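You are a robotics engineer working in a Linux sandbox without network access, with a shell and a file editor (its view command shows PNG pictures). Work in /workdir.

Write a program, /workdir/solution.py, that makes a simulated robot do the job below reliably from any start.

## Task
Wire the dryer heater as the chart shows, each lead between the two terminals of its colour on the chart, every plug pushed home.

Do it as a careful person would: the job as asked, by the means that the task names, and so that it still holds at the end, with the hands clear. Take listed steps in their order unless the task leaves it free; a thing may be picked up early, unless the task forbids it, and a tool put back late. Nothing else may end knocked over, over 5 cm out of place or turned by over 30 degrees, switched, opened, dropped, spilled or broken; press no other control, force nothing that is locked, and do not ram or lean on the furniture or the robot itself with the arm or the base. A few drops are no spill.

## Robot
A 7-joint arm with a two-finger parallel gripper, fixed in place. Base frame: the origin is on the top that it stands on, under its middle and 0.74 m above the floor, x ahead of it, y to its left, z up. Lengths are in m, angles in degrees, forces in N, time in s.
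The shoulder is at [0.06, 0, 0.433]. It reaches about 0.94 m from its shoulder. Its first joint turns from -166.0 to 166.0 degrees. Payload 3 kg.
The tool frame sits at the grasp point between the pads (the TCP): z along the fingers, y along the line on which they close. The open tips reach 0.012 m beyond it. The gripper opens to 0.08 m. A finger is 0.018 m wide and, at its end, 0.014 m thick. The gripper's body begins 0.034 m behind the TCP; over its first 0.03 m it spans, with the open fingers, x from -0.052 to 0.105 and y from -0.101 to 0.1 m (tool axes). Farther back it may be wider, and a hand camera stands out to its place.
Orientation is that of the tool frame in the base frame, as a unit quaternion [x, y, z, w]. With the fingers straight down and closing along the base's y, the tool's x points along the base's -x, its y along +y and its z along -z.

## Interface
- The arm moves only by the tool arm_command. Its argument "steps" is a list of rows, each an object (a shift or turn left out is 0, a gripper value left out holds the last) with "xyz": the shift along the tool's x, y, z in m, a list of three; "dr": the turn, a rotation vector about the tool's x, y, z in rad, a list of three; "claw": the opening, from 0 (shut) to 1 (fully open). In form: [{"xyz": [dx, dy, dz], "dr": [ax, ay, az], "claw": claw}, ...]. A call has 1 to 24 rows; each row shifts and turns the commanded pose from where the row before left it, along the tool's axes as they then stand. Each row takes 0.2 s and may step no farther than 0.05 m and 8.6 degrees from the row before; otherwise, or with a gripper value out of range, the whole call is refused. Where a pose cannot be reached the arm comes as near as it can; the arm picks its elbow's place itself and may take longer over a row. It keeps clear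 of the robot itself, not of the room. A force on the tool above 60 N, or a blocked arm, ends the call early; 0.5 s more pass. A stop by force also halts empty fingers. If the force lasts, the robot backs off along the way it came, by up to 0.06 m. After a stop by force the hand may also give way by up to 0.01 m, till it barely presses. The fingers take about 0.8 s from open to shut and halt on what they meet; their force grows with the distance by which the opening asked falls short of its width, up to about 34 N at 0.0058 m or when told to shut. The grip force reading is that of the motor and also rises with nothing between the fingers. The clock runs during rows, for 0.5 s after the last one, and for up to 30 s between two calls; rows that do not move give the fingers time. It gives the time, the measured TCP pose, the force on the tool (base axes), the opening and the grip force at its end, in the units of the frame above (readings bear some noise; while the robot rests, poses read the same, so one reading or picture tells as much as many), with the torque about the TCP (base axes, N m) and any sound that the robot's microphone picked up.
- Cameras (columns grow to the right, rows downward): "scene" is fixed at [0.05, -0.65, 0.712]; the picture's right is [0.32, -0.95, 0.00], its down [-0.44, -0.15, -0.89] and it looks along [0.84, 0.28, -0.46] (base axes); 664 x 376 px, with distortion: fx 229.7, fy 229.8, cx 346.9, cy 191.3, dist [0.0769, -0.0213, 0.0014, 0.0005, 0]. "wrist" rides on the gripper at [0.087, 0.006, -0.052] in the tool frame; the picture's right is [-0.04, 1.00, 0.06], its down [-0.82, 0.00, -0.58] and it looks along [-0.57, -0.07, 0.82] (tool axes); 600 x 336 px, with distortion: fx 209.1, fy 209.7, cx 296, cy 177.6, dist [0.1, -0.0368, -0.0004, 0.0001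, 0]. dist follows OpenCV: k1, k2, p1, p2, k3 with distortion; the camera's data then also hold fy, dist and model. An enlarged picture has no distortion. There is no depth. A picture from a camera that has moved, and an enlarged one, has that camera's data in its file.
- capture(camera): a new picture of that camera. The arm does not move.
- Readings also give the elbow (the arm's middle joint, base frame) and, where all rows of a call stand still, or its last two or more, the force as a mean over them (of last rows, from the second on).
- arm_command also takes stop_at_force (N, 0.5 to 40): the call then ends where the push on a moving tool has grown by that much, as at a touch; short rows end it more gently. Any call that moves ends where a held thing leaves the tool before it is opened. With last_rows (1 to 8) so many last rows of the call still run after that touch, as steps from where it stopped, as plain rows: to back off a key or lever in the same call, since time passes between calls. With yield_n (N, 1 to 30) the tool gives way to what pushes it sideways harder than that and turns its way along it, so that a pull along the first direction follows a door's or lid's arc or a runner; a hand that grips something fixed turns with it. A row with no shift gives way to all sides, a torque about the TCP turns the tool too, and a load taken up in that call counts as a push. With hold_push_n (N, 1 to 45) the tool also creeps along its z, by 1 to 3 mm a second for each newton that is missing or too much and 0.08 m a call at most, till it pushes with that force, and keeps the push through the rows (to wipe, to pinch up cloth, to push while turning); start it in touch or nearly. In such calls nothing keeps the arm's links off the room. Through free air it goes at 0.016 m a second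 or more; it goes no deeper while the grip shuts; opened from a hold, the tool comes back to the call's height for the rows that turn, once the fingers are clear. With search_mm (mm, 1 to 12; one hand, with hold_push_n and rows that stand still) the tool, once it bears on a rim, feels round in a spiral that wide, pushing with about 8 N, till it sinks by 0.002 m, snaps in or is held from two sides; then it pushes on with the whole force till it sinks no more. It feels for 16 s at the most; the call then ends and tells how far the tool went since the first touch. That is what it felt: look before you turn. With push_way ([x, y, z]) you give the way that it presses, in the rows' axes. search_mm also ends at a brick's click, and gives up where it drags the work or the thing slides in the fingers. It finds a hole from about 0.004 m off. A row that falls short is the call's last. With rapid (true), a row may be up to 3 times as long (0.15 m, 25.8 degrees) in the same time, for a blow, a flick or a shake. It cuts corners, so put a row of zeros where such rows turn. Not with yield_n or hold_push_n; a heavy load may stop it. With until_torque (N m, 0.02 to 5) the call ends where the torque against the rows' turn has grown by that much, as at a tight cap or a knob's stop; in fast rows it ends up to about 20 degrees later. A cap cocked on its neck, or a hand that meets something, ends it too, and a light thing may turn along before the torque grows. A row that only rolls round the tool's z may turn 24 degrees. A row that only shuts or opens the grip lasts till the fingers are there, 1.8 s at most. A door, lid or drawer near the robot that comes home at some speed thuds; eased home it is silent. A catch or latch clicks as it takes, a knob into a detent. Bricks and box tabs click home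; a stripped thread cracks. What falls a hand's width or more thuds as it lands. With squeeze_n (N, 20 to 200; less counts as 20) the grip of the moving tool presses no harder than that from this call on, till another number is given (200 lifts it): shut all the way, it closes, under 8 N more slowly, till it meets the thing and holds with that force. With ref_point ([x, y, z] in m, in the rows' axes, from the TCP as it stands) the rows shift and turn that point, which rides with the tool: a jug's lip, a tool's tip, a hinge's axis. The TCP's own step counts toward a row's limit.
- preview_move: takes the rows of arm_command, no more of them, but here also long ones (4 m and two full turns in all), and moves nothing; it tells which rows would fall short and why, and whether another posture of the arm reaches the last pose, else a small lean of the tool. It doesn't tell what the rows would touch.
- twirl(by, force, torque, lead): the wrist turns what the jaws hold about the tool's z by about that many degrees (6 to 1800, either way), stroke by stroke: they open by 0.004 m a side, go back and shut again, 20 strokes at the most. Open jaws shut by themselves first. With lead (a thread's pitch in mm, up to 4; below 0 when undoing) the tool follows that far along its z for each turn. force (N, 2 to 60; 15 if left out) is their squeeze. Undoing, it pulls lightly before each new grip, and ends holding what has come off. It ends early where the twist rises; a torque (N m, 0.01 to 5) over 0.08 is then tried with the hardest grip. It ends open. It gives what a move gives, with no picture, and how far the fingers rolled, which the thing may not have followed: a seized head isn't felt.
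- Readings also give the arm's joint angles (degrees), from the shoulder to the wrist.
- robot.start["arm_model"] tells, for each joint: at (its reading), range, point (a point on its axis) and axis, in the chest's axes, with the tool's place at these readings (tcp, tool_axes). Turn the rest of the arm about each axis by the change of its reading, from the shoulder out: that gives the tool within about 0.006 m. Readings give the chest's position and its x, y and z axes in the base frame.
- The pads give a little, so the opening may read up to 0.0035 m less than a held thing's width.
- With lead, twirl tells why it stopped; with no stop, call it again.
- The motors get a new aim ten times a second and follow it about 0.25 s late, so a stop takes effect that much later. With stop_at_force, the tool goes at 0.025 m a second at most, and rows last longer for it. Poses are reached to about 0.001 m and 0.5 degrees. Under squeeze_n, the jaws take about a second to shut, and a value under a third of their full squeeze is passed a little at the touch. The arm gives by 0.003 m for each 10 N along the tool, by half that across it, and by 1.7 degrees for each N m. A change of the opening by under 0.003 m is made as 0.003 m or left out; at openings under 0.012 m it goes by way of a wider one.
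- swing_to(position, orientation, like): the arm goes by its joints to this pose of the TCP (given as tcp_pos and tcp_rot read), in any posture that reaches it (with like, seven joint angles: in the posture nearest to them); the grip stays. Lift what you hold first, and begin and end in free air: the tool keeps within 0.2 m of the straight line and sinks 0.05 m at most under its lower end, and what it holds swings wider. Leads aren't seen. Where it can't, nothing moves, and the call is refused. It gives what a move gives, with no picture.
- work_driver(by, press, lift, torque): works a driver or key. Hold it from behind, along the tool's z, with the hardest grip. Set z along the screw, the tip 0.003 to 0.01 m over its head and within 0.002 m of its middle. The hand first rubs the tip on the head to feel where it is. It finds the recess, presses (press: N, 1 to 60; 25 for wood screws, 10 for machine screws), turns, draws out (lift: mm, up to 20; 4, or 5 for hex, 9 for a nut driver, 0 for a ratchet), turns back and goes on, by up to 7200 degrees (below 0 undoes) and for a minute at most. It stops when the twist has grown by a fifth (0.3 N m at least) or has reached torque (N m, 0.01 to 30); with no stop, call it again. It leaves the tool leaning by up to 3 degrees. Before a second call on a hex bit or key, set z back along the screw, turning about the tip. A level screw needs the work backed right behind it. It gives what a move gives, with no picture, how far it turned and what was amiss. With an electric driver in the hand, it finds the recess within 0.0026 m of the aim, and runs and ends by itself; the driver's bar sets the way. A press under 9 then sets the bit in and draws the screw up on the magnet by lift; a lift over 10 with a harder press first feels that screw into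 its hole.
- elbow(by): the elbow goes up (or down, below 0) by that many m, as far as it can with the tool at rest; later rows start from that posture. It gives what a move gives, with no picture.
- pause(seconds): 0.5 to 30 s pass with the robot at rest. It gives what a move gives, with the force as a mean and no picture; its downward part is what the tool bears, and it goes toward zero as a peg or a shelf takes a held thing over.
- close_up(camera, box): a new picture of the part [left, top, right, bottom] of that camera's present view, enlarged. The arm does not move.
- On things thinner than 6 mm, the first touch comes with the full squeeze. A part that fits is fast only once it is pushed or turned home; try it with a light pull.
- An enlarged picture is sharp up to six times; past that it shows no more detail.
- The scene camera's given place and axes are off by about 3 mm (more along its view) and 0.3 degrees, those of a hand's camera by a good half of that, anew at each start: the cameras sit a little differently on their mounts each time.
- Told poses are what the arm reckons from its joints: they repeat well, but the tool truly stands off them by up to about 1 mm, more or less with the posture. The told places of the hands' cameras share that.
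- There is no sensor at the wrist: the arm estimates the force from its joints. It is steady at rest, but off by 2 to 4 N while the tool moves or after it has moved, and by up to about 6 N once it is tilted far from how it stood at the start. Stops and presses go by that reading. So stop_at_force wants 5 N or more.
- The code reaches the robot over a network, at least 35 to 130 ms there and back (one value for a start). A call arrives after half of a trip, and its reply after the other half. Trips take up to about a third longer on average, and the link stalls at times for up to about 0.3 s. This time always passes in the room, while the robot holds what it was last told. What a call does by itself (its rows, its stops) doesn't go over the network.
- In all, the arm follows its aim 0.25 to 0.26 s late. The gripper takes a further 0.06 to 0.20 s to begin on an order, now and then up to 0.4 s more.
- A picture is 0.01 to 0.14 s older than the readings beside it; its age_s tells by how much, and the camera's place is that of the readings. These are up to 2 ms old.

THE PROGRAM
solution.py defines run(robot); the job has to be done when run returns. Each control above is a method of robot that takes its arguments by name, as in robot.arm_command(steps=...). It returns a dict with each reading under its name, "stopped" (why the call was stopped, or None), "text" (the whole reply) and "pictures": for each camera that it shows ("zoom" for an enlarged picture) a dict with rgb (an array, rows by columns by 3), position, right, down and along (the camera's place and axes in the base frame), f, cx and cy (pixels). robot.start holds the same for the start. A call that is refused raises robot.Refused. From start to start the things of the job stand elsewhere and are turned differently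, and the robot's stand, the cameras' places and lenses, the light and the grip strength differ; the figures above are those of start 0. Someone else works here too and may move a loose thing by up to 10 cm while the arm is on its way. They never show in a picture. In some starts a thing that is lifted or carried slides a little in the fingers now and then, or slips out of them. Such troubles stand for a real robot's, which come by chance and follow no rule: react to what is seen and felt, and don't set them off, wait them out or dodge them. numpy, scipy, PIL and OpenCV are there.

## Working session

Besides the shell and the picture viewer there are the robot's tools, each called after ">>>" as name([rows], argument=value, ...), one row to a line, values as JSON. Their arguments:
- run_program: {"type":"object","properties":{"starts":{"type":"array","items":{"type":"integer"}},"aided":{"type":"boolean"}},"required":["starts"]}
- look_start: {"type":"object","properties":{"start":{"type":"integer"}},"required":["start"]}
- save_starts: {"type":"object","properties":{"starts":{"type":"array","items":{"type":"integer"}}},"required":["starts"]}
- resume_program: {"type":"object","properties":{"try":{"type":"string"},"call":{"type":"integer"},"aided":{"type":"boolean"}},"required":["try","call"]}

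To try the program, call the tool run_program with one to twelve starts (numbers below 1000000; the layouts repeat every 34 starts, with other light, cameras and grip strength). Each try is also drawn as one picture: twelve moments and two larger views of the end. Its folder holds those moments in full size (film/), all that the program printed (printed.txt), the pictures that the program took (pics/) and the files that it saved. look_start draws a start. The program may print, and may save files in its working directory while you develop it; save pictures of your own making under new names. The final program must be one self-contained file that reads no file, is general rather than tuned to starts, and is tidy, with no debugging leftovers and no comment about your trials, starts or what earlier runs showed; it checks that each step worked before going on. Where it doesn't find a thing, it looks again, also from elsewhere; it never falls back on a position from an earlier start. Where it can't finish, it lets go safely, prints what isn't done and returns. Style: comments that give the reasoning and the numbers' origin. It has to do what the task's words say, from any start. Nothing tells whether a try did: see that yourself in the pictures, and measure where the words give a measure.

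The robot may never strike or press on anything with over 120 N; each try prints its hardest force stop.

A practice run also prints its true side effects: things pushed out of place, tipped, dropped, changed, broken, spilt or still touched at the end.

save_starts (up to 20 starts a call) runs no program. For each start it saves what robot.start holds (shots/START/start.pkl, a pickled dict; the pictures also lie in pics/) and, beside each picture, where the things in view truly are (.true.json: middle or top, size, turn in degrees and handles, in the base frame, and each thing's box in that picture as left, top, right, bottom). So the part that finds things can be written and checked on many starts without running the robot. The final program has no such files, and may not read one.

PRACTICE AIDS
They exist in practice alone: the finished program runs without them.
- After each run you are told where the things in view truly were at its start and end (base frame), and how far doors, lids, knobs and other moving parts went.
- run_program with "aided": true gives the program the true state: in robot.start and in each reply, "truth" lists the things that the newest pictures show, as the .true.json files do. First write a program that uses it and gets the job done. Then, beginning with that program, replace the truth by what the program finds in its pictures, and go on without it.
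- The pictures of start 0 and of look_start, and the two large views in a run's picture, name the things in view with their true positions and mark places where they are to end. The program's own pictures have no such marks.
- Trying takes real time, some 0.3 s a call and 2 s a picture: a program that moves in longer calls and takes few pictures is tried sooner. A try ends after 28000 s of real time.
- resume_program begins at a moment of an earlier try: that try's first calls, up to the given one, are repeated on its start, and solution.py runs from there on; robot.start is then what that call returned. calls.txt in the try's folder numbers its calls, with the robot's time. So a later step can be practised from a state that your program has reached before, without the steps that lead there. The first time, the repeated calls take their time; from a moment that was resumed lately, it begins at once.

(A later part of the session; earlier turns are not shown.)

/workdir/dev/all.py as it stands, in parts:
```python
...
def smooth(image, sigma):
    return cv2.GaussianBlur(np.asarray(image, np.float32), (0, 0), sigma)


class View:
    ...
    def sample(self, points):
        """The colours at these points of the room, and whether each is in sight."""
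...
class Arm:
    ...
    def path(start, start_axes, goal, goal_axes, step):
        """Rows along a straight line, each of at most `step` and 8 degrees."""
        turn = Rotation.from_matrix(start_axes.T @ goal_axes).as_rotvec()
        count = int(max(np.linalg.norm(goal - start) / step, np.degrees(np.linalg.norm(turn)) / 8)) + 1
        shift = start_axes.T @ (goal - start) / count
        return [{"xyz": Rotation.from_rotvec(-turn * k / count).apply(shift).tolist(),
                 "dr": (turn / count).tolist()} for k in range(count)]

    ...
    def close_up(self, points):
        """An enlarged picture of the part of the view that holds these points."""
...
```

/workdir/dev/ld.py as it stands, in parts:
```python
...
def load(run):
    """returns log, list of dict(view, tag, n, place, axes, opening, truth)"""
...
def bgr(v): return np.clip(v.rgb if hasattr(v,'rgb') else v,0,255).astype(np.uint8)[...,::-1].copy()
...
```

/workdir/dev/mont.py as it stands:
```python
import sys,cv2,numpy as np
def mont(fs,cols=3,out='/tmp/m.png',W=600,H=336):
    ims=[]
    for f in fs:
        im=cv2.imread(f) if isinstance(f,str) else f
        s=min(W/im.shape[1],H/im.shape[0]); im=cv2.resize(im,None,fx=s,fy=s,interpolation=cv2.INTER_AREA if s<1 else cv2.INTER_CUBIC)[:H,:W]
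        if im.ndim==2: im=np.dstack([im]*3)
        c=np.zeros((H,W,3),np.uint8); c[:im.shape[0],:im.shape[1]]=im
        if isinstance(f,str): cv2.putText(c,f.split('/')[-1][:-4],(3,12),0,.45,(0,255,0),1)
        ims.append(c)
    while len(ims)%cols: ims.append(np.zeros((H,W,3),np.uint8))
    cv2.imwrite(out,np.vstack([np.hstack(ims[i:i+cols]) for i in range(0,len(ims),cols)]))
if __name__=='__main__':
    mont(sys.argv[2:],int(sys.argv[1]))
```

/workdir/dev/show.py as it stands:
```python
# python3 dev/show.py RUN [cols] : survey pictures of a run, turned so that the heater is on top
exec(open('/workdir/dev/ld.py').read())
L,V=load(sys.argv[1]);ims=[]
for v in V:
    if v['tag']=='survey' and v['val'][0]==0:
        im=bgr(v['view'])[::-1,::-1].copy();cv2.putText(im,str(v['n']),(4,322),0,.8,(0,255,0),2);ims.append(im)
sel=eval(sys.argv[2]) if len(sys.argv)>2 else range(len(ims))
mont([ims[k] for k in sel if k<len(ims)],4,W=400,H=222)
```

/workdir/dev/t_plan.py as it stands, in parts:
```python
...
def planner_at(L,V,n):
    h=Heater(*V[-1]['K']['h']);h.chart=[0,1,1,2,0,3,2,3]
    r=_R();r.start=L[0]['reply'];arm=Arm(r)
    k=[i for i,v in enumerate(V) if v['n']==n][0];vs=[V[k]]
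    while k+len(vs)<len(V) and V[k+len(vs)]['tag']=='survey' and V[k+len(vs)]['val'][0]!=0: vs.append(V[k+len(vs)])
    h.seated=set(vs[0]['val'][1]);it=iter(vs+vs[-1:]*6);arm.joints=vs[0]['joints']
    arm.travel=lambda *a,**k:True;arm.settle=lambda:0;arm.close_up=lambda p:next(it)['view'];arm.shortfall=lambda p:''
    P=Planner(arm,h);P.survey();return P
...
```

```bash
cd /workdir; sed -n '/#129 /,/#160 /p' runs/020_start40/dbg.txt | cut -c1-220; python3 dev/show.py 020_start40 "[0,1,2,3,4,7,8,9,10,12,14,16]"
```

```text
   #129 close_up 
SURVEY red[  48. -126.]-24/0.76 red[  -2. -106.]-18/0.72 yel[-214. -112.]-24/0.98 yel[-266.  -90.]-24/0.93 blu[ 228. -116.]-18/0.97 blu[ 174. -100.]-18/0.97 front -0.288
   #130 preview_move every row is in reach
HOLD red [  -3. -108.] dist 0 skew -20 lean 0 cost 1.18 clutter 0.60 
travel [ 0.5473 -0.0001  0.1214] 64 [ -3.  27.   2. 137.  -4.  15. -61.] 0.0
   #131 swing 0 167.5 [0.5474, -0.0, 0.1217] [1.1, -0.6, 0.6] 0.08 [-3, 27, 2, 137, -3, 15, -61]  
   #133 close_up 
travel [0.4754 0.035  0.1214] 64 [  2.  22.   2. 150.  -4.   8. -56.] 0.0
   #134 swing 0 169.8 [0.4751, 0.0351, 0.1211] [1.6, -0.9, 1.7] 0.08 [1, 21, 1, 150, -4, 8, -55]  
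   #136 close_up 
FIT [  -1.6 -106.4    5.1] yaw -17 pitch -0.8 score 0.54
BETTER 0 0 0.0
   #137 preview_move every row is in reach
   #138 arm_c 2 173.3 [0.4755, 0.0348, 0.1211] [1.5, -1.0, 1.5] 0.0178 [1, 21, 2, 150, -4, 8, -55]  
   #139 arm_c 3 174.5 [0.4758, 0.0349, 0.1221] [1.8, -1.0, -0.5] 0.0178 [-3, 21, 5, 150, -12, 8, -71]  
   #140 arm_c 5 176.0 [0.4757, 0.0346, 0.0362] [0.6, -1.1, -0.1] 0.0178 [2, 38, 0, 143, -15, -1, -69]  
   #141 arm_c 11 179.0 [0.4759, 0.0351, 0.0068] [0.1, -1.3, 3.2] 0.0178 [3, 44, -1, 140, -15, -4, -68]  stopped in row 11: the force on the tool changed by as much as was asked; the commanded po
TOUCH [-0.   0.4 -1.3] -6.4
   #142 arm_c 1 179.8 [0.4757, 0.0348, 0.0077] [0.4, -1.6, 0.3] 0.0178 [3, 43, -1, 140, -15, -4, -68]  
   #143 arm_c 2 180.9 [0.4757, 0.0348, 0.0077] [0.4, -1.6, 0.3] 0.0099 [3, 43, -1, 140, -15, -4, -68]  
GRIP 0.0099

   #144 arm_c 3 184.2 [0.4751, 0.0346, 0.0759] [1.6, 0.9, -1.0] 0.0099 [0, 30, 1, 146, -15, 2, -68]  
   #145 arm_c 1 184.9 [0.4764, 0.0348, 0.0765] [0.7, 0.0, -0.8] 0.0099 [0, 30, 1, 146, -15, 2, -68]  
travel [0.3567 0.0746 0.0764] 102 [ -12.   30.    8.  151. -100.    3.   -7.] 1.3
   #146 swing 0 187.6 [0.3923, 0.0773, 0.0732] [29.5, 5.9, -10.3] 0.0101 [-11, 31, 8, 147, -94, 4, -9]  the force on the tool passed its limit at 70 N (the readings are from after the stop); the
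HELD BACK the force on the tool passed its limit at 70 N (the readings are from after the stop); the commanded pose is now the measured one
travel [0.4757 0.0348 0.0732] 86 [ -0.  31.   1. 147. -17.   2. -68.] 0.0
   #147 swing 0 190.2 [0.4758, 0.0347, 0.0728] [0.4, 0.2, -0.6] 0.0099 [0, 31, 1, 146, -19, 2, -65]  
LAY [-150. -150.] 0
   #148 arm_c 1 190.9 [0.4751, 0.0349, 0.0767] [0.6, 0.1, -1.1] 0.0099 [-1, 30, 1, 146, -19, 2, -65]  
   #149 arm_c 1 191.7 [0.4763, 0.0346, 0.0765] [0.2, -0.3, -1.5] 0.0099 [-1, 30, 1, 146, -19, 3, -65]  
travel [ 0.3405 -0.0375  0.0764] 102 [ -46.   30.   18.  154. -108.   10.  -24.] 1.6
   #150 swing 0 194.4 [0.3765, -0.0077, 0.0741] [18.7, 18.0, -6.5] 0.01 [-36, 31, 16, 149, -102, 7, -20]  the force on the tool passed its limit at 87 N (the readings are from after the stop); the
HELD BACK the force on the tool passed its limit at 87 N (the readings are from after the stop); the commanded pose is now the measured one
travel [0.4758 0.0347 0.0741] 86 [  0.  31.   1. 147. -17.   2. -68.] 0.0
   #151 swing 0 197.2 [0.4762, 0.035, 0.0738] [0.4, -0.9, 0.7] 0.0099 [0, 31, 1, 146, -18, 2, -66]  
   #152 arm_c 13 200.3 [0.4759, 0.0346, 0.0132] [0.7, -0.9, 2.2] 0.0099 [3, 42, -2, 140, -19, -3, -65]  
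   #153 arm_c 2 201.8 [0.4761, 0.0347, 0.0131] [0.9, -0.8, 2.3] 0.08 [3, 42, -2, 140, -19, -3, -65]  
   #154 arm_c 3 204.9 [0.4752, 0.0341, 0.0758] [0.5, -1.0, -1.4] 0.08 [-1, 30, 1, 146, -19, 2, -65]  
   #155 arm_c 2 205.8 [0.4754, 0.034, 0.0757] [0.5, -1.0, -1.4] 0.08 [-1, 30, 1, 146, -19, 2, -65]  
   #156 arm_c 6 212.4 [0.4756, 0.0342, 0.2273] [1.2, 0.2, -0.4] 0.08 [-13, 1, 18, 153, -1, 25, -80]  
travel [0.4705 0.0478 0.305 ] 102 [  2. -10.  12. 151. -34.  44. -63.] 0.2
   #157 swing 0 213.6 [0.4738, 0.0409, 0.2661] [1.8, -0.9, 0.3] 0.08 [-12, -5, 20, 153, -20, 32, -70]  
   #158 swing 0 214.6 [0.4704, 0.0475, 0.3052] [0.9, -1.3, 0.4] 0.08 [1, -9, 12, 151, -33, 44, -63]  
   #160 close_up 
```

View /tmp/m.png

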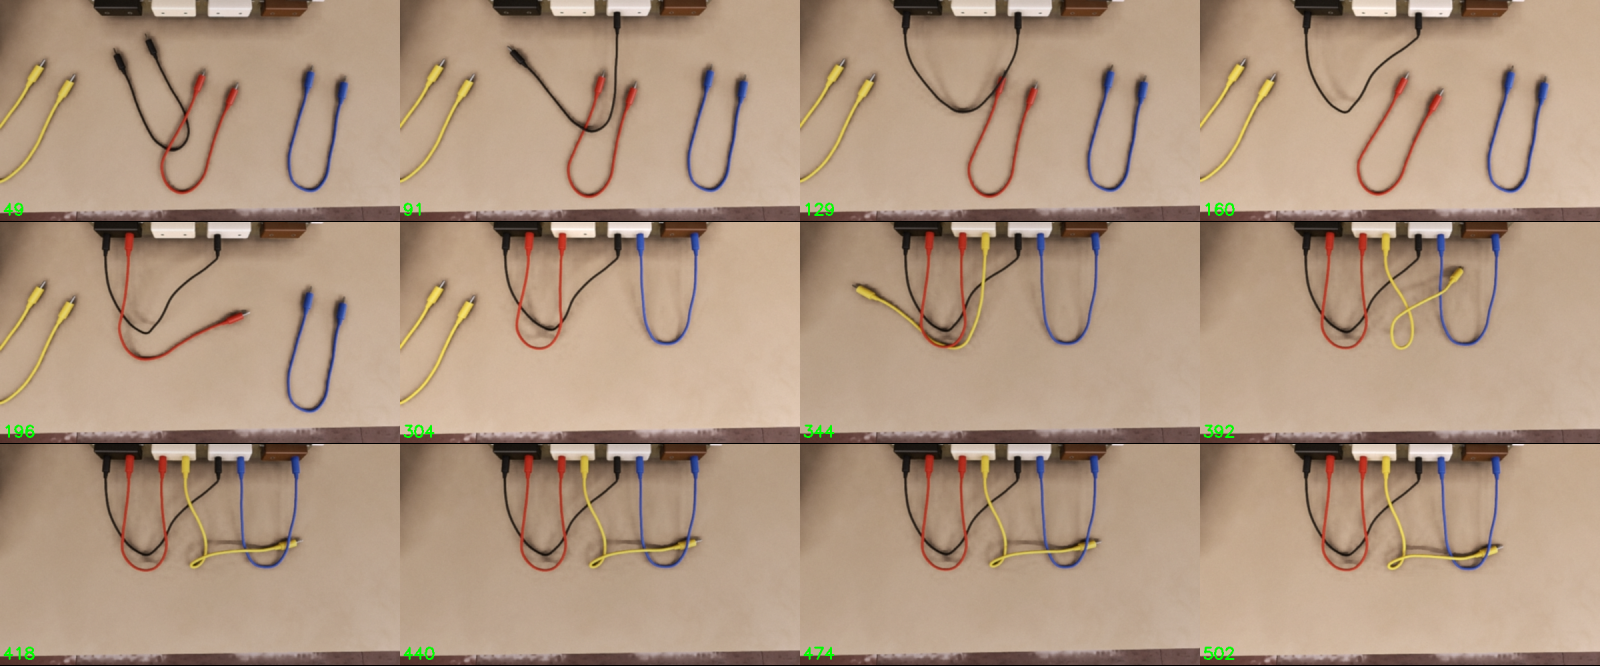

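```bash
cd /workdir; sed -n '/#121 /,/#144 /p;/#200 /,/#207 /p' runs/020_start14/dbg.txt | cut -c1-200; sed -n '/#218 /,/#225 /p' runs/020_start51/dbg.txt | cut -c1-200; python3 - <<'EOF'
exec(open('/workdir/dev/ld.py').read())
for r,ns in (('020_start14',(140,204)),('020_start51',(222,))):
    L=pickle.load(open(f'/workdir/runs/{r}/log.pkl','rb'))
    for e in L:
        if e.get('n') in ns: print(e['reply']['stopped'])
EOF
python3 dev/show.py 020_start14 "[0,1,2,4,6,8,10,12,13,15,16,17]"
```

```text
   #121 close_up 
SURVEY bla[-144.  -38.]15/0.79 red[-70.  -6.]-15/0.91 yel[-138. -170.]3/1.00 yel[-194. -174.]3/0.96 blu[ 16. -90.]-123/1.00 blu[  -6. -140.]-123/0.98 front -0.288
   #122 preview_move every row is in reach
HOLD red [-87. -71.] dist 67 skew 0 lean 12 cost -0.93 clutter 0.77 
travel [0.5242 0.0074 0.1233] -99 [ 44.  32. -34. 140.  19.  19.  93.] 0.3
   #123 swing 0 165.4 [0.6557, 0.0138, 0.2555] [-1.7, -0.3, 0.7] 0.0798 [4, 22, -6, 114, 25, 47, 71]  
   #124 swing 0 166.6 [0.6124, 0.0117, 0.2117] [-0.7, 2.9, -1.2] 0.0798 [17, 22, -17, 125, 22, 36, 78]  
   #125 swing 0 167.7 [0.5679, 0.0092, 0.1679] [0.0, 0.2, 1.7] 0.0798 [31, 25, -27, 133, 19, 27, 86]  
   #126 swing 0 168.8 [0.5238, 0.0077, 0.1229] [-2.9, 0.3, 0.2] 0.0798 [43, 31, -34, 139, 19, 18, 93]  
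   #128 close_up 
travel [ 0.6032 -0.0051  0.1233] -99 [ 34.  38. -30. 124.  15.  26.  94.] 0.2
   #129 swing 0 171.4 [0.6032, -0.0054, 0.1234] [-0.4, 2.2, 0.4] 0.0798 [34, 38, -30, 124, 15, 26, 94]  
   #131 close_up 
CORD -5 4 0.17
FAILED
travel [0.5195 0.0067 0.3002] -87 [  4.  -0. -10. 141.  33.  49.  57.] 0.1
   #132 swing 0 174.1 [0.5613, 0.0011, 0.2114] [0.2, 1.2, -0.4] 0.0798 [20, 16, -20, 135, 23, 33, 77]  
   #133 swing 0 175.3 [0.5209, 0.0052, 0.2928] [13.8, -4.9, -23.3] 0.0788 [14, 0, -19, 141, 34, 46, 55]  
   #134 preview_move every row is in reach
   #135 arm_c 1 176.2 [0.5197, 0.0068, 0.3001] [13.2, -5.7, -25.1] 0.0788 [13, 0, -19, 140, 33, 48, 56]  
   #137 close_up 
   #138 close_up 
   #139 close_up 
SURVEY bla[-142.  -40.]9/0.81 yel[-138. -170.]3/0.99 yel[-192. -174.]3/0.97 blu[ -10. -138.]-123/0.98 blu[ 12. -88.]-117/0.96 front -0.288
travel [ 0.36   -0.0018  0.3002] -87 [-51. -35.  42. 165.  52.  65.  38.] 3.3
   #140 swing 0 181.7 [0.4825, 0.006, 0.2876] [21.1, -6.7, -31.0] 0.0782 [-4, -5, -1, 149, 39, 43, 46]  the force on the tool passed its limit at 71 N (the readings are from after the stop); the
   #142 close_up 
   #143 close_up 
   #144 close_up 
   #200 preview_move every row is in reach
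   #201 arm_c 2 271.1 [0.461, 0.1342, 0.1236] [-2.2, 1.2, -1.5] 0.0178 [18, 21, 0, 149, 0, 8, 28]  
   #202 arm_c 2 272.0 [0.461, 0.1331, 0.1234] [0.4, 2.7, -1.1] 0.0178 [17, 21, 0, 149, -2, 9, 22]  
   #203 arm_c 5 273.6 [0.4608, 0.1328, 0.0377] [-1.8, -1.3, 0.7] 0.0178 [17, 38, 0, 143, -2, -1, 22]  
   #204 arm_c 11 276.5 [0.4618, 0.1329, 0.0091] [-1.0, 0.0, 0.2] 0.0178 [18, 43, 0, 140, -2, -3, 22]  stopped in row 11: the force on the tool passed its limit at 60 N (the readings are from a
TOUCH [ 0.7 -0.  -0.9] -7.8
   #205 arm_c 1 277.2 [0.4617, 0.133, 0.0099] [-0.4, -0.6, -0.1] 0.0178 [18, 43, 0, 140, -2, -3, 22]  
   #206 arm_c 2 278.4 [0.4616, 0.133, 0.0099] [-0.4, -0.6, 0.0] 0.0104 [18, 43, 0, 140, -2, -3, 22]  
GRIP 0.0104

   #207 arm_c 3 281.7 [0.4618, 0.1324, 0.0778] [0.6, 0.7, -0.6] 0.0104 [17, 30, 0, 146, -2, 3, 21]  
   #218 preview_move every row is in reach
   #219 arm_c 2 317.4 [0.2225, 0.2082, 0.1237] [0.8, -0.3, -0.6] 0.0255 [89, 13, -26, 165, 81, 18, -173]  
   #220 arm_c 1 318.2 [0.2212, 0.2085, 0.1236] [0.6, -0.2, -1.1] 0.0255 [89, 13, -26, 165, 82, 18, -173]  
   #221 arm_c 5 319.8 [0.2206, 0.2079, 0.0403] [0.0, 1.3, 0.3] 0.0255 [86, 36, -21, 153, 106, 25, -194]  
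   #222 arm_c 11 322.9 [0.2219, 0.2068, 0.0109] [1.1, -0.3, -2.0] 0.0255 [85, 42, -20, 149, 112, 28, -199]  stopped in row 11: the force on the tool passed its limit at 60 N (the readings are from a
TOUCH [ 0.5 -1.  -1.4] -5.0
   #223 arm_c 1 323.6 [0.2219, 0.2073, 0.012] [1.5, -0.4, -2.2] 0.0255 [85, 42, -20, 149, 112, 28, -199]  
   #224 arm_c 2 324.8 [0.2219, 0.2073, 0.0119] [1.5, -0.4, -2.2] 0.0023 [85, 42, -20, 149, 112, 28, -199]  
GRIP 0.0023
LAY [-173. -258.] 3
   #225 arm_c 3 328.1 [0.2217, 0.2073, 0.0783] [0.3, 1.4, -2.5] 0.0023 [86, 26, -22, 158, 98, 22, -188]  
the force on the tool passed its limit at 71 N (the readings are from after the stop); the commanded pose is now the measured one
stopped in row 11: the force on the tool passed its limit at 60 N (the readings are from after the stop); the commanded pose is now the measured one
stopped in row 11: the force on the tool passed its limit at 60 N (the readings are from after the stop); the commanded pose is now the measured one
```

View /tmp/m.png

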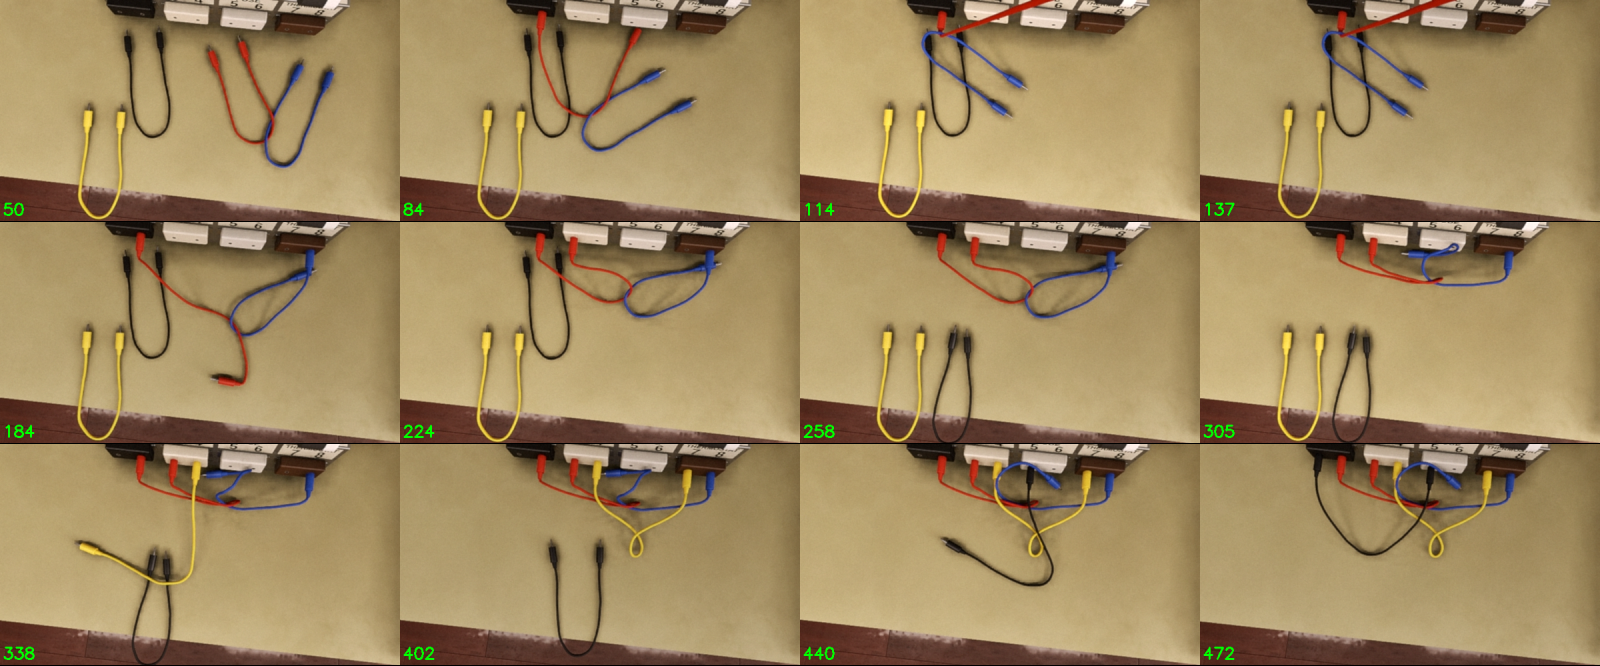

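```bash
cd /workdir; sed -n '/#84 /,/#121 /p' runs/020_start14/dbg.txt | cut -c1-200; cp solution.py /tmp/sol_keep.py; cat > solution.py <<'EOF'
def run(robot):
    robot.capture(camera="wrist")
    robot.close_up(camera="scene", box=[250,100,520,253])
    robot.capture(camera="scene")
EOF
```

```text
   #84 close_up 
SURVEY bla[-142.  -38.]15/0.99 bla[-88. -24.]15/0.95 red[40. -6.]-21/1.00 yel[-192. -172.]3/0.98 yel[-136. -168.]3/0.95 blu[ 132. -118.]-57/1.00 blu[ 74. -74.]-57/1.00 red[46.  6.]-27/0.00 front -0.28
   #85 preview_move every row is in reach
HOLD red [ 17. -69.] dist 67 skew 0 lean 0 cost -1.65 clutter 0.00 
travel [ 0.5764 -0.0342  0.1233] -105 [  7.  30.  -9. 131.  13.  19.  92.] 0.0
   #86 swing 0 107.5 [0.5767, -0.0343, 0.1232] [1.5, 1.5, -2.3] 0.08 [7, 30, -9, 131, 13, 19, 91]  
   #88 close_up 
travel [ 0.4991 -0.0135  0.1233] -105 [  9.  23.  -8. 146.  15.  11.  92.] 0.1
   #89 swing 0 109.9 [0.4992, -0.0132, 0.1234] [-0.8, 1.7, -0.4] 0.08 [9, 23, -8, 146, 15, 11, 91]  
   #91 close_up 
CORD 2 -2 0.66
BETTER 0 0 0.0
   #92 preview_move every row is in reach
   #93 arm_c 2 112.9 [0.4993, -0.0133, 0.1233] [-0.8, 1.8, -0.4] 0.0178 [9, 23, -8, 145, 15, 11, 91]  
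   #94 arm_c 1 113.6 [0.5009, -0.0147, 0.1234] [-1.3, 2.2, 0.1] 0.0178 [9, 23, -7, 145, 16, 11, 91]  
   #95 arm_c 5 115.2 [0.5002, -0.0143, 0.0378] [-1.1, 1.0, 0.5] 0.0178 [2, 39, 0, 139, 19, 1, 87]  
   #96 arm_c 11 118.2 [0.5013, -0.0145, 0.0089] [-0.6, 0.8, -1.9] 0.0178 [1, 44, 0, 136, 20, 0, 86]  stopped in row 11: the force on the tool changed by as much as was asked; the commanded po
TOUCH [ 0.4 -0.  -1.1] -4.7
   #97 arm_c 1 118.9 [0.5014, -0.0147, 0.0101] [-0.7, 1.0, -2.2] 0.0178 [1, 44, 0, 136, 20, 0, 86]  
   #98 arm_c 2 120.1 [0.5015, -0.0146, 0.01] [1.0, 0.8, -1.8] 0.0016 [2, 44, 0, 136, 20, 0, 87]  
GRIP 0.0016
LAY [-210. -132.] 48
   #99 arm_c 3 123.4 [0.5008, -0.0147, 0.0777] [-1.5, 0.2, -0.3] 0.0016 [6, 31, -4, 142, 19, 6, 87]  
   #100 arm_c 1 124.2 [0.5015, -0.0143, 0.0784] [-1.2, 0.5, -0.6] 0.0016 [7, 31, -4, 142, 19, 7, 88]  
travel [0.7226 0.0599 0.0783] -39 [ 6. 52. -1. 95.  2. 33. 43.] 0.2
   #101 preview_move every row is in reach
   #102 arm_c 5 129.5 [0.6121, 0.022, 0.0789] [-2.1, -0.3, -0.2] 0.0016 [6, 39, -3, 121, 6, 18, 69]  
   #103 preview_move every row is in reach
   #104 arm_c 5 134.7 [0.7225, 0.0596, 0.0793] [-1.6, 0.4, -0.9] 0.0016 [3, 51, 2, 95, -2, 32, 45]  
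   #105 arm_c 13 137.9 [0.723, 0.0599, 0.0154] [-1.4, 1.3, -0.6] 0.0016 [2, 60, 2, 89, -4, 29, 46]  
   #106 arm_c 2 139.7 [0.7231, 0.0599, 0.0155] [-1.6, 1.3, -0.7] 0.0798 [2, 60, 2, 89, -4, 29, 46]  
   #107 arm_c 3 142.7 [0.7229, 0.0601, 0.0782] [-0.5, 1.5, -0.2] 0.0798 [2, 51, 2, 95, -3, 32, 46]  
   #108 arm_c 2 143.7 [0.7229, 0.06, 0.078] [-0.4, 1.6, -0.2] 0.0798 [2, 52, 2, 95, -3, 32, 46]  
   #109 arm_c 6 150.2 [0.7228, 0.0613, 0.2293] [0.3, -0.3, -1.8] 0.0798 [2, 34, 3, 100, -2, 44, 45]  
travel [0.5195 0.0067 0.3002] -87 [ -6.  -0.   0. 140.  34.  49.  57.] 0.1
   #110 swing 0 152.1 [0.5208, 0.0058, 0.2925] [12.3, -1.6, -19.7] 0.0788 [-8, 0, 3, 141, 34, 46, 55]  
   #111 preview_move every row is in reach
   #112 arm_c 1 152.9 [0.5192, 0.0062, 0.2984] [16.1, -6.4, -28.7] 0.0784 [-8, 0, 3, 140, 33, 48, 56]  
   #114 close_up 
   #115 close_up 
   #116 close_up 
SURVEY bla[-144.  -34.]15/0.77 yel[-138. -168.]3/0.99 yel[-192. -174.]3/0.97 blu[ -10. -138.]-123/0.98 blu[ 16. -90.]-117/0.97 front -0.288
travel [0.6993 0.0152 0.3002] -87 [ -8.  26.   4. 103.  28.  57.  66.] 0.1
   #117 swing 0 159.0 [0.6998, 0.0154, 0.3] [-0.3, 0.7, -0.4] 0.0798 [-7, 26, 3, 102, 27, 58, 66]  
   #119 close_up 
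   #120 close_up 
   #121 close_up 
```

>>> resume_program(try="020_start14", call=109)

```text
start 14: the program ran to its end; ended at 150 s after 3 calls; force stops 0; side effects: dh red lead is still touched; picture: runs/021_start14/film.png
truly, at the start (base frame, m): yellow lead middle [0.668, 0.193, -0.001]; yellow plug middle [0.707, 0.098, 0.002], turned -173.0 degrees; yellow plug middle [0.651, 0.091, 0.002], turned -173.0 degrees; black lead middle [0.61, 0.049, -0.001]; black plug middle [0.664, -0.039, 0.002], turned -164.0 degrees; black plug middle [0.61, -0.055, 0.002], turned -164.0 degrees; red lead middle [0.443, 0.039, 0.0]; red plug middle [0.513, -0.036, 0.002], turned -152.0 degrees; red plug middle [0.464, -0.06, 0.002], turned -154.0 degrees; blue lead middle [0.367, 0.063, 0.0]; blue plug middle [0.366, -0.035, 0.002], turned 160.0 degrees; blue plug middle [0.313, -0.03, 0.002], turned 165.0 degrees
truly, at the end (base frame, m): yellow lead middle [0.668, 0.193, -0.001]; yellow plug middle [0.707, 0.098, 0.002], turned -173.0 degrees; yellow plug middle [0.652, 0.092, 0.003], turned -173.0 degrees; black lead middle [0.61, 0.049, -0.001]; black plug middle [0.664, -0.039, 0.002], turned -164.0 degrees; black plug middle [0.61, -0.055, 0.002], turned -164.0 degrees; red lead middle [0.659, 0.03, 0.141]; red plug middle [0.634, -0.067, 0.042], turned -178.0 degrees; red plug middle [0.734, -0.008, 0.214], turned -19.0 degrees; blue lead middle [0.606, 0.027, 0.031]; blue plug middle [0.511, 0.009, 0.006], turned 55.0 degrees; blue plug middle [0.516, 0.063, 0.003], turned 79.0 degrees
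```

```bash
cd /workdir; cp /tmp/sol_keep.py solution.py; ls runs/021_start14/pics runs/021_start14/film; python3 - <<'EOF'
import cv2,glob,numpy as np,sys
sys.path.insert(0,'dev')
from mont import mont
fs=sorted(glob.glob('runs/021_start14/pics/*.png'))[-3:-1]+sorted(glob.glob('runs/021_start14/film/*.png'))[-2:]
print(fs)
mont([cv2.imread(f) for f in fs],2,W=800,H=450)
EOF
```

```text
runs/021_start14/film:
00_0s.png
01_12s.png
02_23s.png
03_40s.png
04_53s.png
05_64s.png
06_78s.png
07_89s.png
08_106s.png
09_129s.png
10_150s.png
11_150s.png

runs/021_start14/pics:
133_wrist.json
133_wrist.png
134_zoom.json
134_zoom.png
135_scene.json
135_scene.png
['runs/021_start14/pics/133_wrist.png', 'runs/021_start14/pics/134_zoom.png', 'runs/021_start14/film/10_150s.png', 'runs/021_start14/film/11_150s.png']
```

View /tmp/m.png

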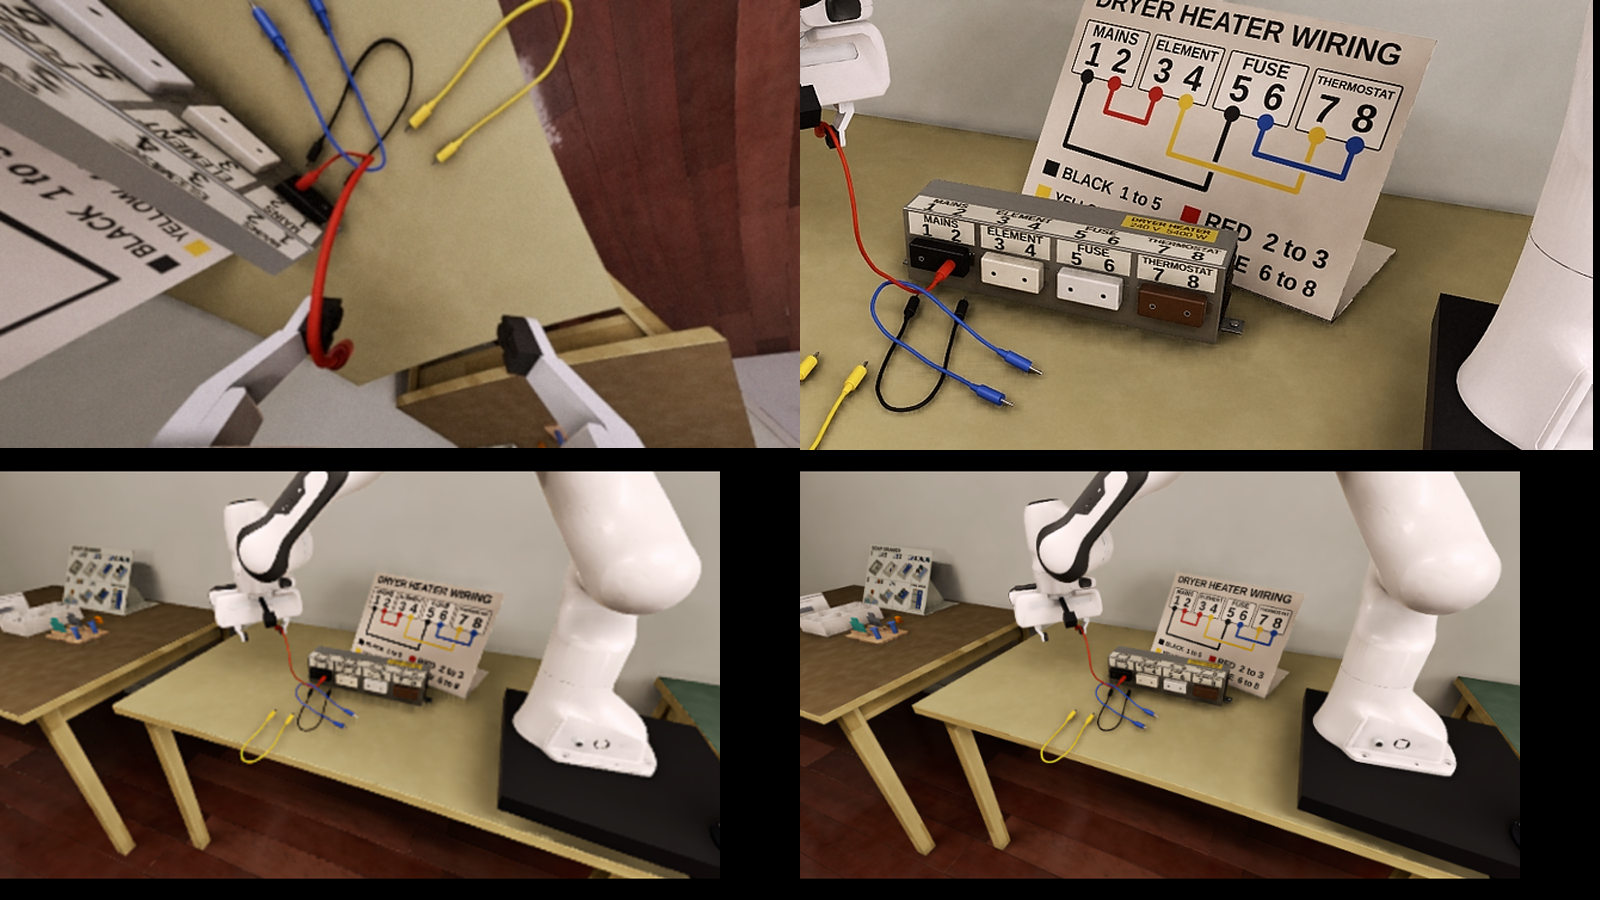

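```bash
cd /workdir; cat > solution.py <<'EOF'
def run(robot):
    robot.close_up(camera="wrist", box=[180,210,310,283])
    robot.close_up(camera="scene", box=[210,110,320,172])
EOF
dev/tx -v runs/01[0-9]_* runs/020_* 2>/dev/null | grep -E "thud|SNAG|limit" | cut -c1-220
```

```text
(no output)
```

>>> resume_program(try="020_start14", call=109)

```text
start 14: the program ran to its end; ended at 150 s after 2 calls; force stops 0; side effects: dh red lead is still touched; picture: runs/022_start14/film.png
truly, at the start (base frame, m): yellow lead middle [0.668, 0.193, -0.001]; yellow plug middle [0.707, 0.098, 0.002], turned -173.0 degrees; yellow plug middle [0.651, 0.091, 0.002], turned -173.0 degrees; black lead middle [0.61, 0.049, -0.001]; black plug middle [0.664, -0.039, 0.002], turned -164.0 degrees; black plug middle [0.61, -0.055, 0.002], turned -164.0 degrees; red lead middle [0.443, 0.039, 0.0]; red plug middle [0.513, -0.036, 0.002], turned -152.0 degrees; red plug middle [0.464, -0.06, 0.002], turned -154.0 degrees; blue lead middle [0.367, 0.063, 0.0]; blue plug middle [0.366, -0.035, 0.002], turned 160.0 degrees; blue plug middle [0.313, -0.03, 0.002], turned 165.0 degrees
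truly, at the end (base frame, m): yellow lead middle [0.668, 0.193, -0.001]; yellow plug middle [0.707, 0.098, 0.002], turned -173.0 degrees; yellow plug middle [0.652, 0.092, 0.003], turned -173.0 degrees; black lead middle [0.61, 0.049, -0.001]; black plug middle [0.664, -0.039, 0.002], turned -164.0 degrees; black plug middle [0.61, -0.055, 0.002], turned -164.0 degrees; red lead middle [0.658, 0.03, 0.141]; red plug middle [0.634, -0.067, 0.042], turned -178.0 degrees; red plug middle [0.734, -0.008, 0.213], turned -19.0 degrees; blue lead middle [0.606, 0.027, 0.031]; blue plug middle [0.511, 0.009, 0.006], turned 55.0 degrees; blue plug middle [0.516, 0.063, 0.003], turned 79.0 degrees
```

```bash
cd /workdir; cp /tmp/sol_keep.py solution.py; python3 - <<'EOF'
import cv2,glob,numpy as np,sys
sys.path.insert(0,'dev')
from mont import mont
fs=sorted(glob.glob('runs/022_start14/pics/*.png'))
mont([cv2.imread(f) for f in fs],2,W=800,H=450)
EOF
for r in runs/0*; do [ -f $r/dbg.txt ] && dev/tx -v $r | grep -E "thud|SNAG|limit" | cut -c1-200 | sed "s|^|$r|"; done
```

```text
runs/016_start0 @272 red [93 -86] d0.05 l12 c4.74 cl1.58 CORD -0.001 0.79499245 T-0.8 -6.4 G3.0 TIP [-26.5 0 13.3] LAY [187 -169 6] 9 0.22 !287 the force on the tool passed its limit at 62 N (the readin !291 the for
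runs/017_start1 @353 yellow [188 -135] d0.16 c3.02 cl1.27 CORD 0.015 0.49665186 B 0 0 0.17 T2.4 -3.2 G6.0 TIP [-29.4 -0 8.8] LAY [220 -112 6] 86 5.76 SNAG 0 SNAG 0.1 S |
runs/017_start6 @437 blue [142 -143] d0.21 s180 c2.40 cl0.01 CORD 0.0 0.7403707 B 180 0 0.0 T-1.2 -6.8 G2.2 TIP [-28.5 0 5] LAY [19 -252 6] 145 22.86 !460 thud S FAILED S FAILED S FAILED S FAILED S FAILED S FAILED S
runs/019_start9 @529 blue [42 -112] d107 c-0.98 CORD 0 8 0.8 T5.1 -8.5 G2.0 LAY [156 -147] -50 !555 thud S |
runs/019_start9 @557 blue [-36 -189] d97 c-1.05 cl0.53 CORD 1 6 0.69 B 0 0 0.33 T4.4 -7.2 G2.0 LAY [170 -139] 19 SNAG 0 S |
runs/020_start14 @121 red [-87 -71] d67 l12 c-0.93 cl0.77 CORD -5 4 0.17 FAILED S !140 the force on the tool passed its limit at 71 N (the readin S |
runs/020_start14 @191 red [48 -218] s-10 c-2.14 cl0.93 z6.9 y85 p-0.5 0.81 !204 stopped in row 11: the force on the tool passed its limit T-0.9 -7.8 G10.4 ENTER 3 [-0.1 10.1 0.6] PUSH 14.0 11N snap S S |
runs/020_start14 @266 blue [52 -45] d90 s40 l12 c1.09 cl0.27 GUESS CORD 0 10 0.79 B 40 12 0.04 T7.2 -8.4 G2.2 LAY [102 -205] -59 HELD BACK stopped in row 8: the force on the tool changed by SNAG 0 !300 thud S |
runs/020_start21 @164 blue [244 -48] s-20 l-10 c-2.52 z5.6 y-47 p0.1 0.67 B -20 -10 0.0 T-0.7 -6.3 G10.1 LAY [193 -150] -80 HELD BACK None !186 thud S |
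runs/020_start40 @129 red [-3 -108] s-20 c1.18 cl0.60 z5.1 y-17 p-0.8 0.54 T-1.3 -6.4 G9.9 !146 the force on the tool passed its limit at 70 N (the readin HELD BACK the force on the tool passed its limit at 70 N (th 
runs/020_start40 @680 yellow [83 -129] d127 l12 c-0.96 cl0.08 CORD 0 28 0.82 B 0 12 0.01 T25 -8.6 G1.4 LAY [-116 -138] 91 SNAG 0 S |
runs/020_start51 @207 yellow [-216 -101] d87 s20 l12 c2.92 CORD 0 -2 0.83 B 20 12 0.0 !222 stopped in row 11: the force on the tool passed its limit T-1.4 -5.0 G2.3 LAY [-173 -258] 3 S |
```

View /tmp/m.png

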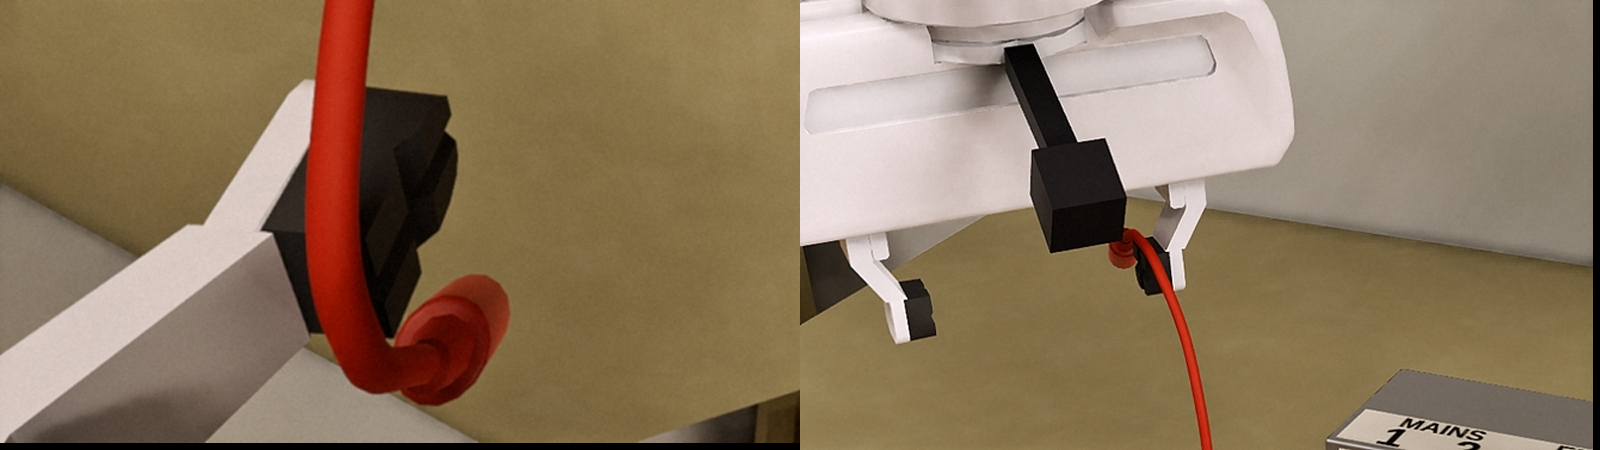

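```bash
cd /workdir; grep SURVEY runs/020_start28/dbg.txt | sed -n '6,50p' | cut -c8-110 | cat -n | awk 'NR%2==1'; python3 dev/show.py 020_start28 "[0,5,7,9,13,15,19,21,25,27,33,45]"
```

```text
     1	blu[256. -32.]15/0.98 blu[204. -52.]15/0.98 yel[-214.  -58.]51/0.87 front -0.288
     3	blu[256. -30.]15/0.99 blu[204. -52.]15/0.98 front -0.288
     5	blu[ 180. -182.]-81/0.93 blu[ 172. -162.]-51/0.80 front -0.288
     7	blu[ 180. -182.]-87/0.93 blu[ 170. -162.]-45/0.85 front -0.288
     9	blu[ 178. -182.]-87/0.89 blu[ 170. -162.]-45/0.86 front -0.288
    11	blu[ 182. -180.]-87/0.92 blu[ 170. -162.]-45/0.78 front -0.288
    13	blu[ 178. -178.]-93/0.98 blu[ 170. -160.]-45/0.94 front -0.288
    15	blu[ -30. -230.]81/0.83 front -0.288
    17	blu[ 101. -303.]159/0.00 front -0.288
    19	blu[ -40. -222.]111/0.83 blu[ -47. -224.]105/0.00 front -0.288
    21	front -0.288
    23	front -0.288
    25	front -0.288
    27	front -0.288
    29	front -0.288
    31	front -0.288
    33	yel[ -33. -308.]168/0.00 front -0.288
    35	front -0.288
    37	front -0.288
    39	yel[-184. -163.]99/0.00 front -0.288
    41	yel[-185. -154.]96/0.00 front -0.288
    43	yel[-149. -241.]129/0.00 front -0.288
    45	front -0.288
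```

View /tmp/m.png

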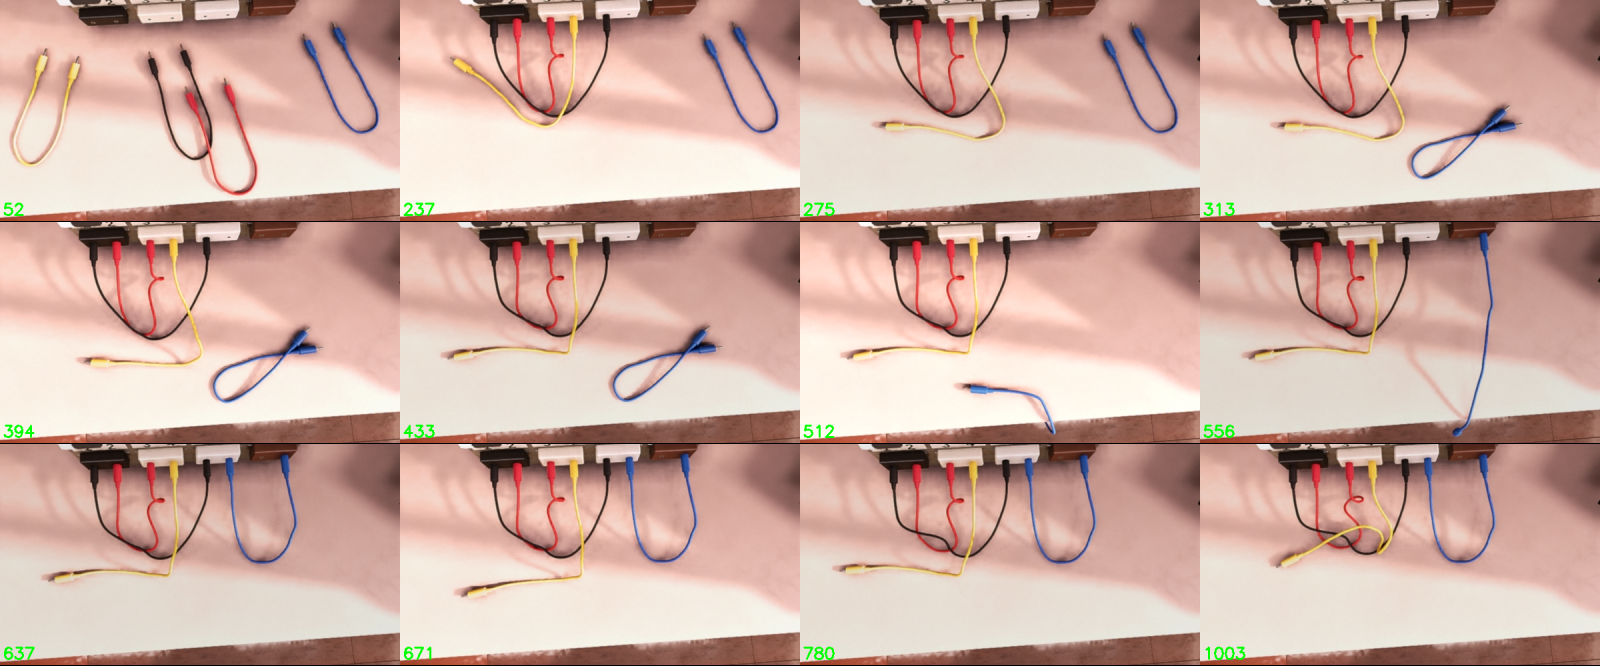

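```bash
cd /workdir; cat dev/t_score.py; ls shots | wc -l; python3 - <<'EOF'
import sys; sys.path.insert(0,'dev')
from t_plan import *
L,V=load('020_start28')
ims=[]
for n in (275,671):
    P=planner_at(L,V,n)
    v=[v for v in V if v['n']==n][0]['view']
    rgb,seen=v.sample(P.bench.points)
    sl=(slice(150,290),slice(400,660))
    ims+= [bgr(rgb[sl][::-1]), cv2.cvtColor((P.bench.shares[sl][::-1,:,2]*255).astype(np.uint8),cv2.COLOR_GRAY2BGR), cv2.cvtColor((P.bench.edges[sl][::-1]*255).astype(np.uint8),cv2.COLOR_GRAY2BGR)]
    sub=rgb[sl];d=(sub[...,1]-sub[...,2]);r,c=np.unravel_index(smooth(d,3).argmax(),d.shape)
    print(sub[r-10:r+11,c].astype(int).T)
mont(ims,3,W=520,H=280)
EOF
```

```text
exec(open('/workdir/dev/ld.py').read())
src=open('/workdir/dev/p4_see.py').read().replace('scores.max() > 0.5','scores.max() > 0.3')
old='barrel = shade(maybe, range(-10, 11, 4), (-4, 4)).min(1).mean(1)'
var={'a':src,'b':src.replace(old,'barrel = np.mean([shade(maybe, range(-10, 11, 4), (-half, half)).min(1) for half in (3, 4)], axis=(0, 2))')}
var['c']=var['b'].replace('ramp(r, 1.0, 0.8)','ramp(r - 0.3 * (b - r), 0.85, 0.65)')
T={k:[] for k in var};F={k:[] for k in var};B={}
for k,s in var.items(): g=dict(globals());exec(s,g);B[k]=g['Bench'];B[k].trace=lambda *a:[]
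for run in sys.argv[1:]:
    L,V=load(run.split('/')[-1]);h=Heater(*V[-1]['K']['h']);h.chart=[0,1,1,2,0,3,2,3]
    for v in [v for v in V if v['tag']=='survey' and v['val'][0]==0][:12:2]:
        h.seated=set(v['val'][1])
        for k in var:
            b=B[k](h);b.add(v['view'].hide(h.fixtures()))
            for c,n in h.wanted().items():
                s=[p.score for p in b.plugs(c)]+[0]*3;T[k]+=s[:n];F[k].append(s[n])
for k in var: print(k,'true',np.histogram(T[k],[0,.3,.5,.6,.7,.8,2])[0],'false',np.histogram(F[k],[0,.3,.5,.6,.7,.8,2])[0])
48
[[229 227 231 233 231 231 231 231 232 233 232 230 220 191 157 151 184 208 226 230 232]
 [193 193 204 212 215 216 217 216 214 210 202 190 169 134  99  94 129 154 174 183 188]
 [172 160 158 161 167 173 172 161 143 121  99  82  72  64  58  74 115 140 158 167 173]]
[[241 238 246 247 243 242 242 243 243 243 241 233 203 167 118  85  81  84 118 185 233]
 [204 205 220 229 229 228 228 228 224 217 205 184 146 110  68  44  45  50  82 148 199]
 [186 181 190 198 199 198 193 178 154 124  96  76  55  45  30  27  37  44  73 136 184]]
```

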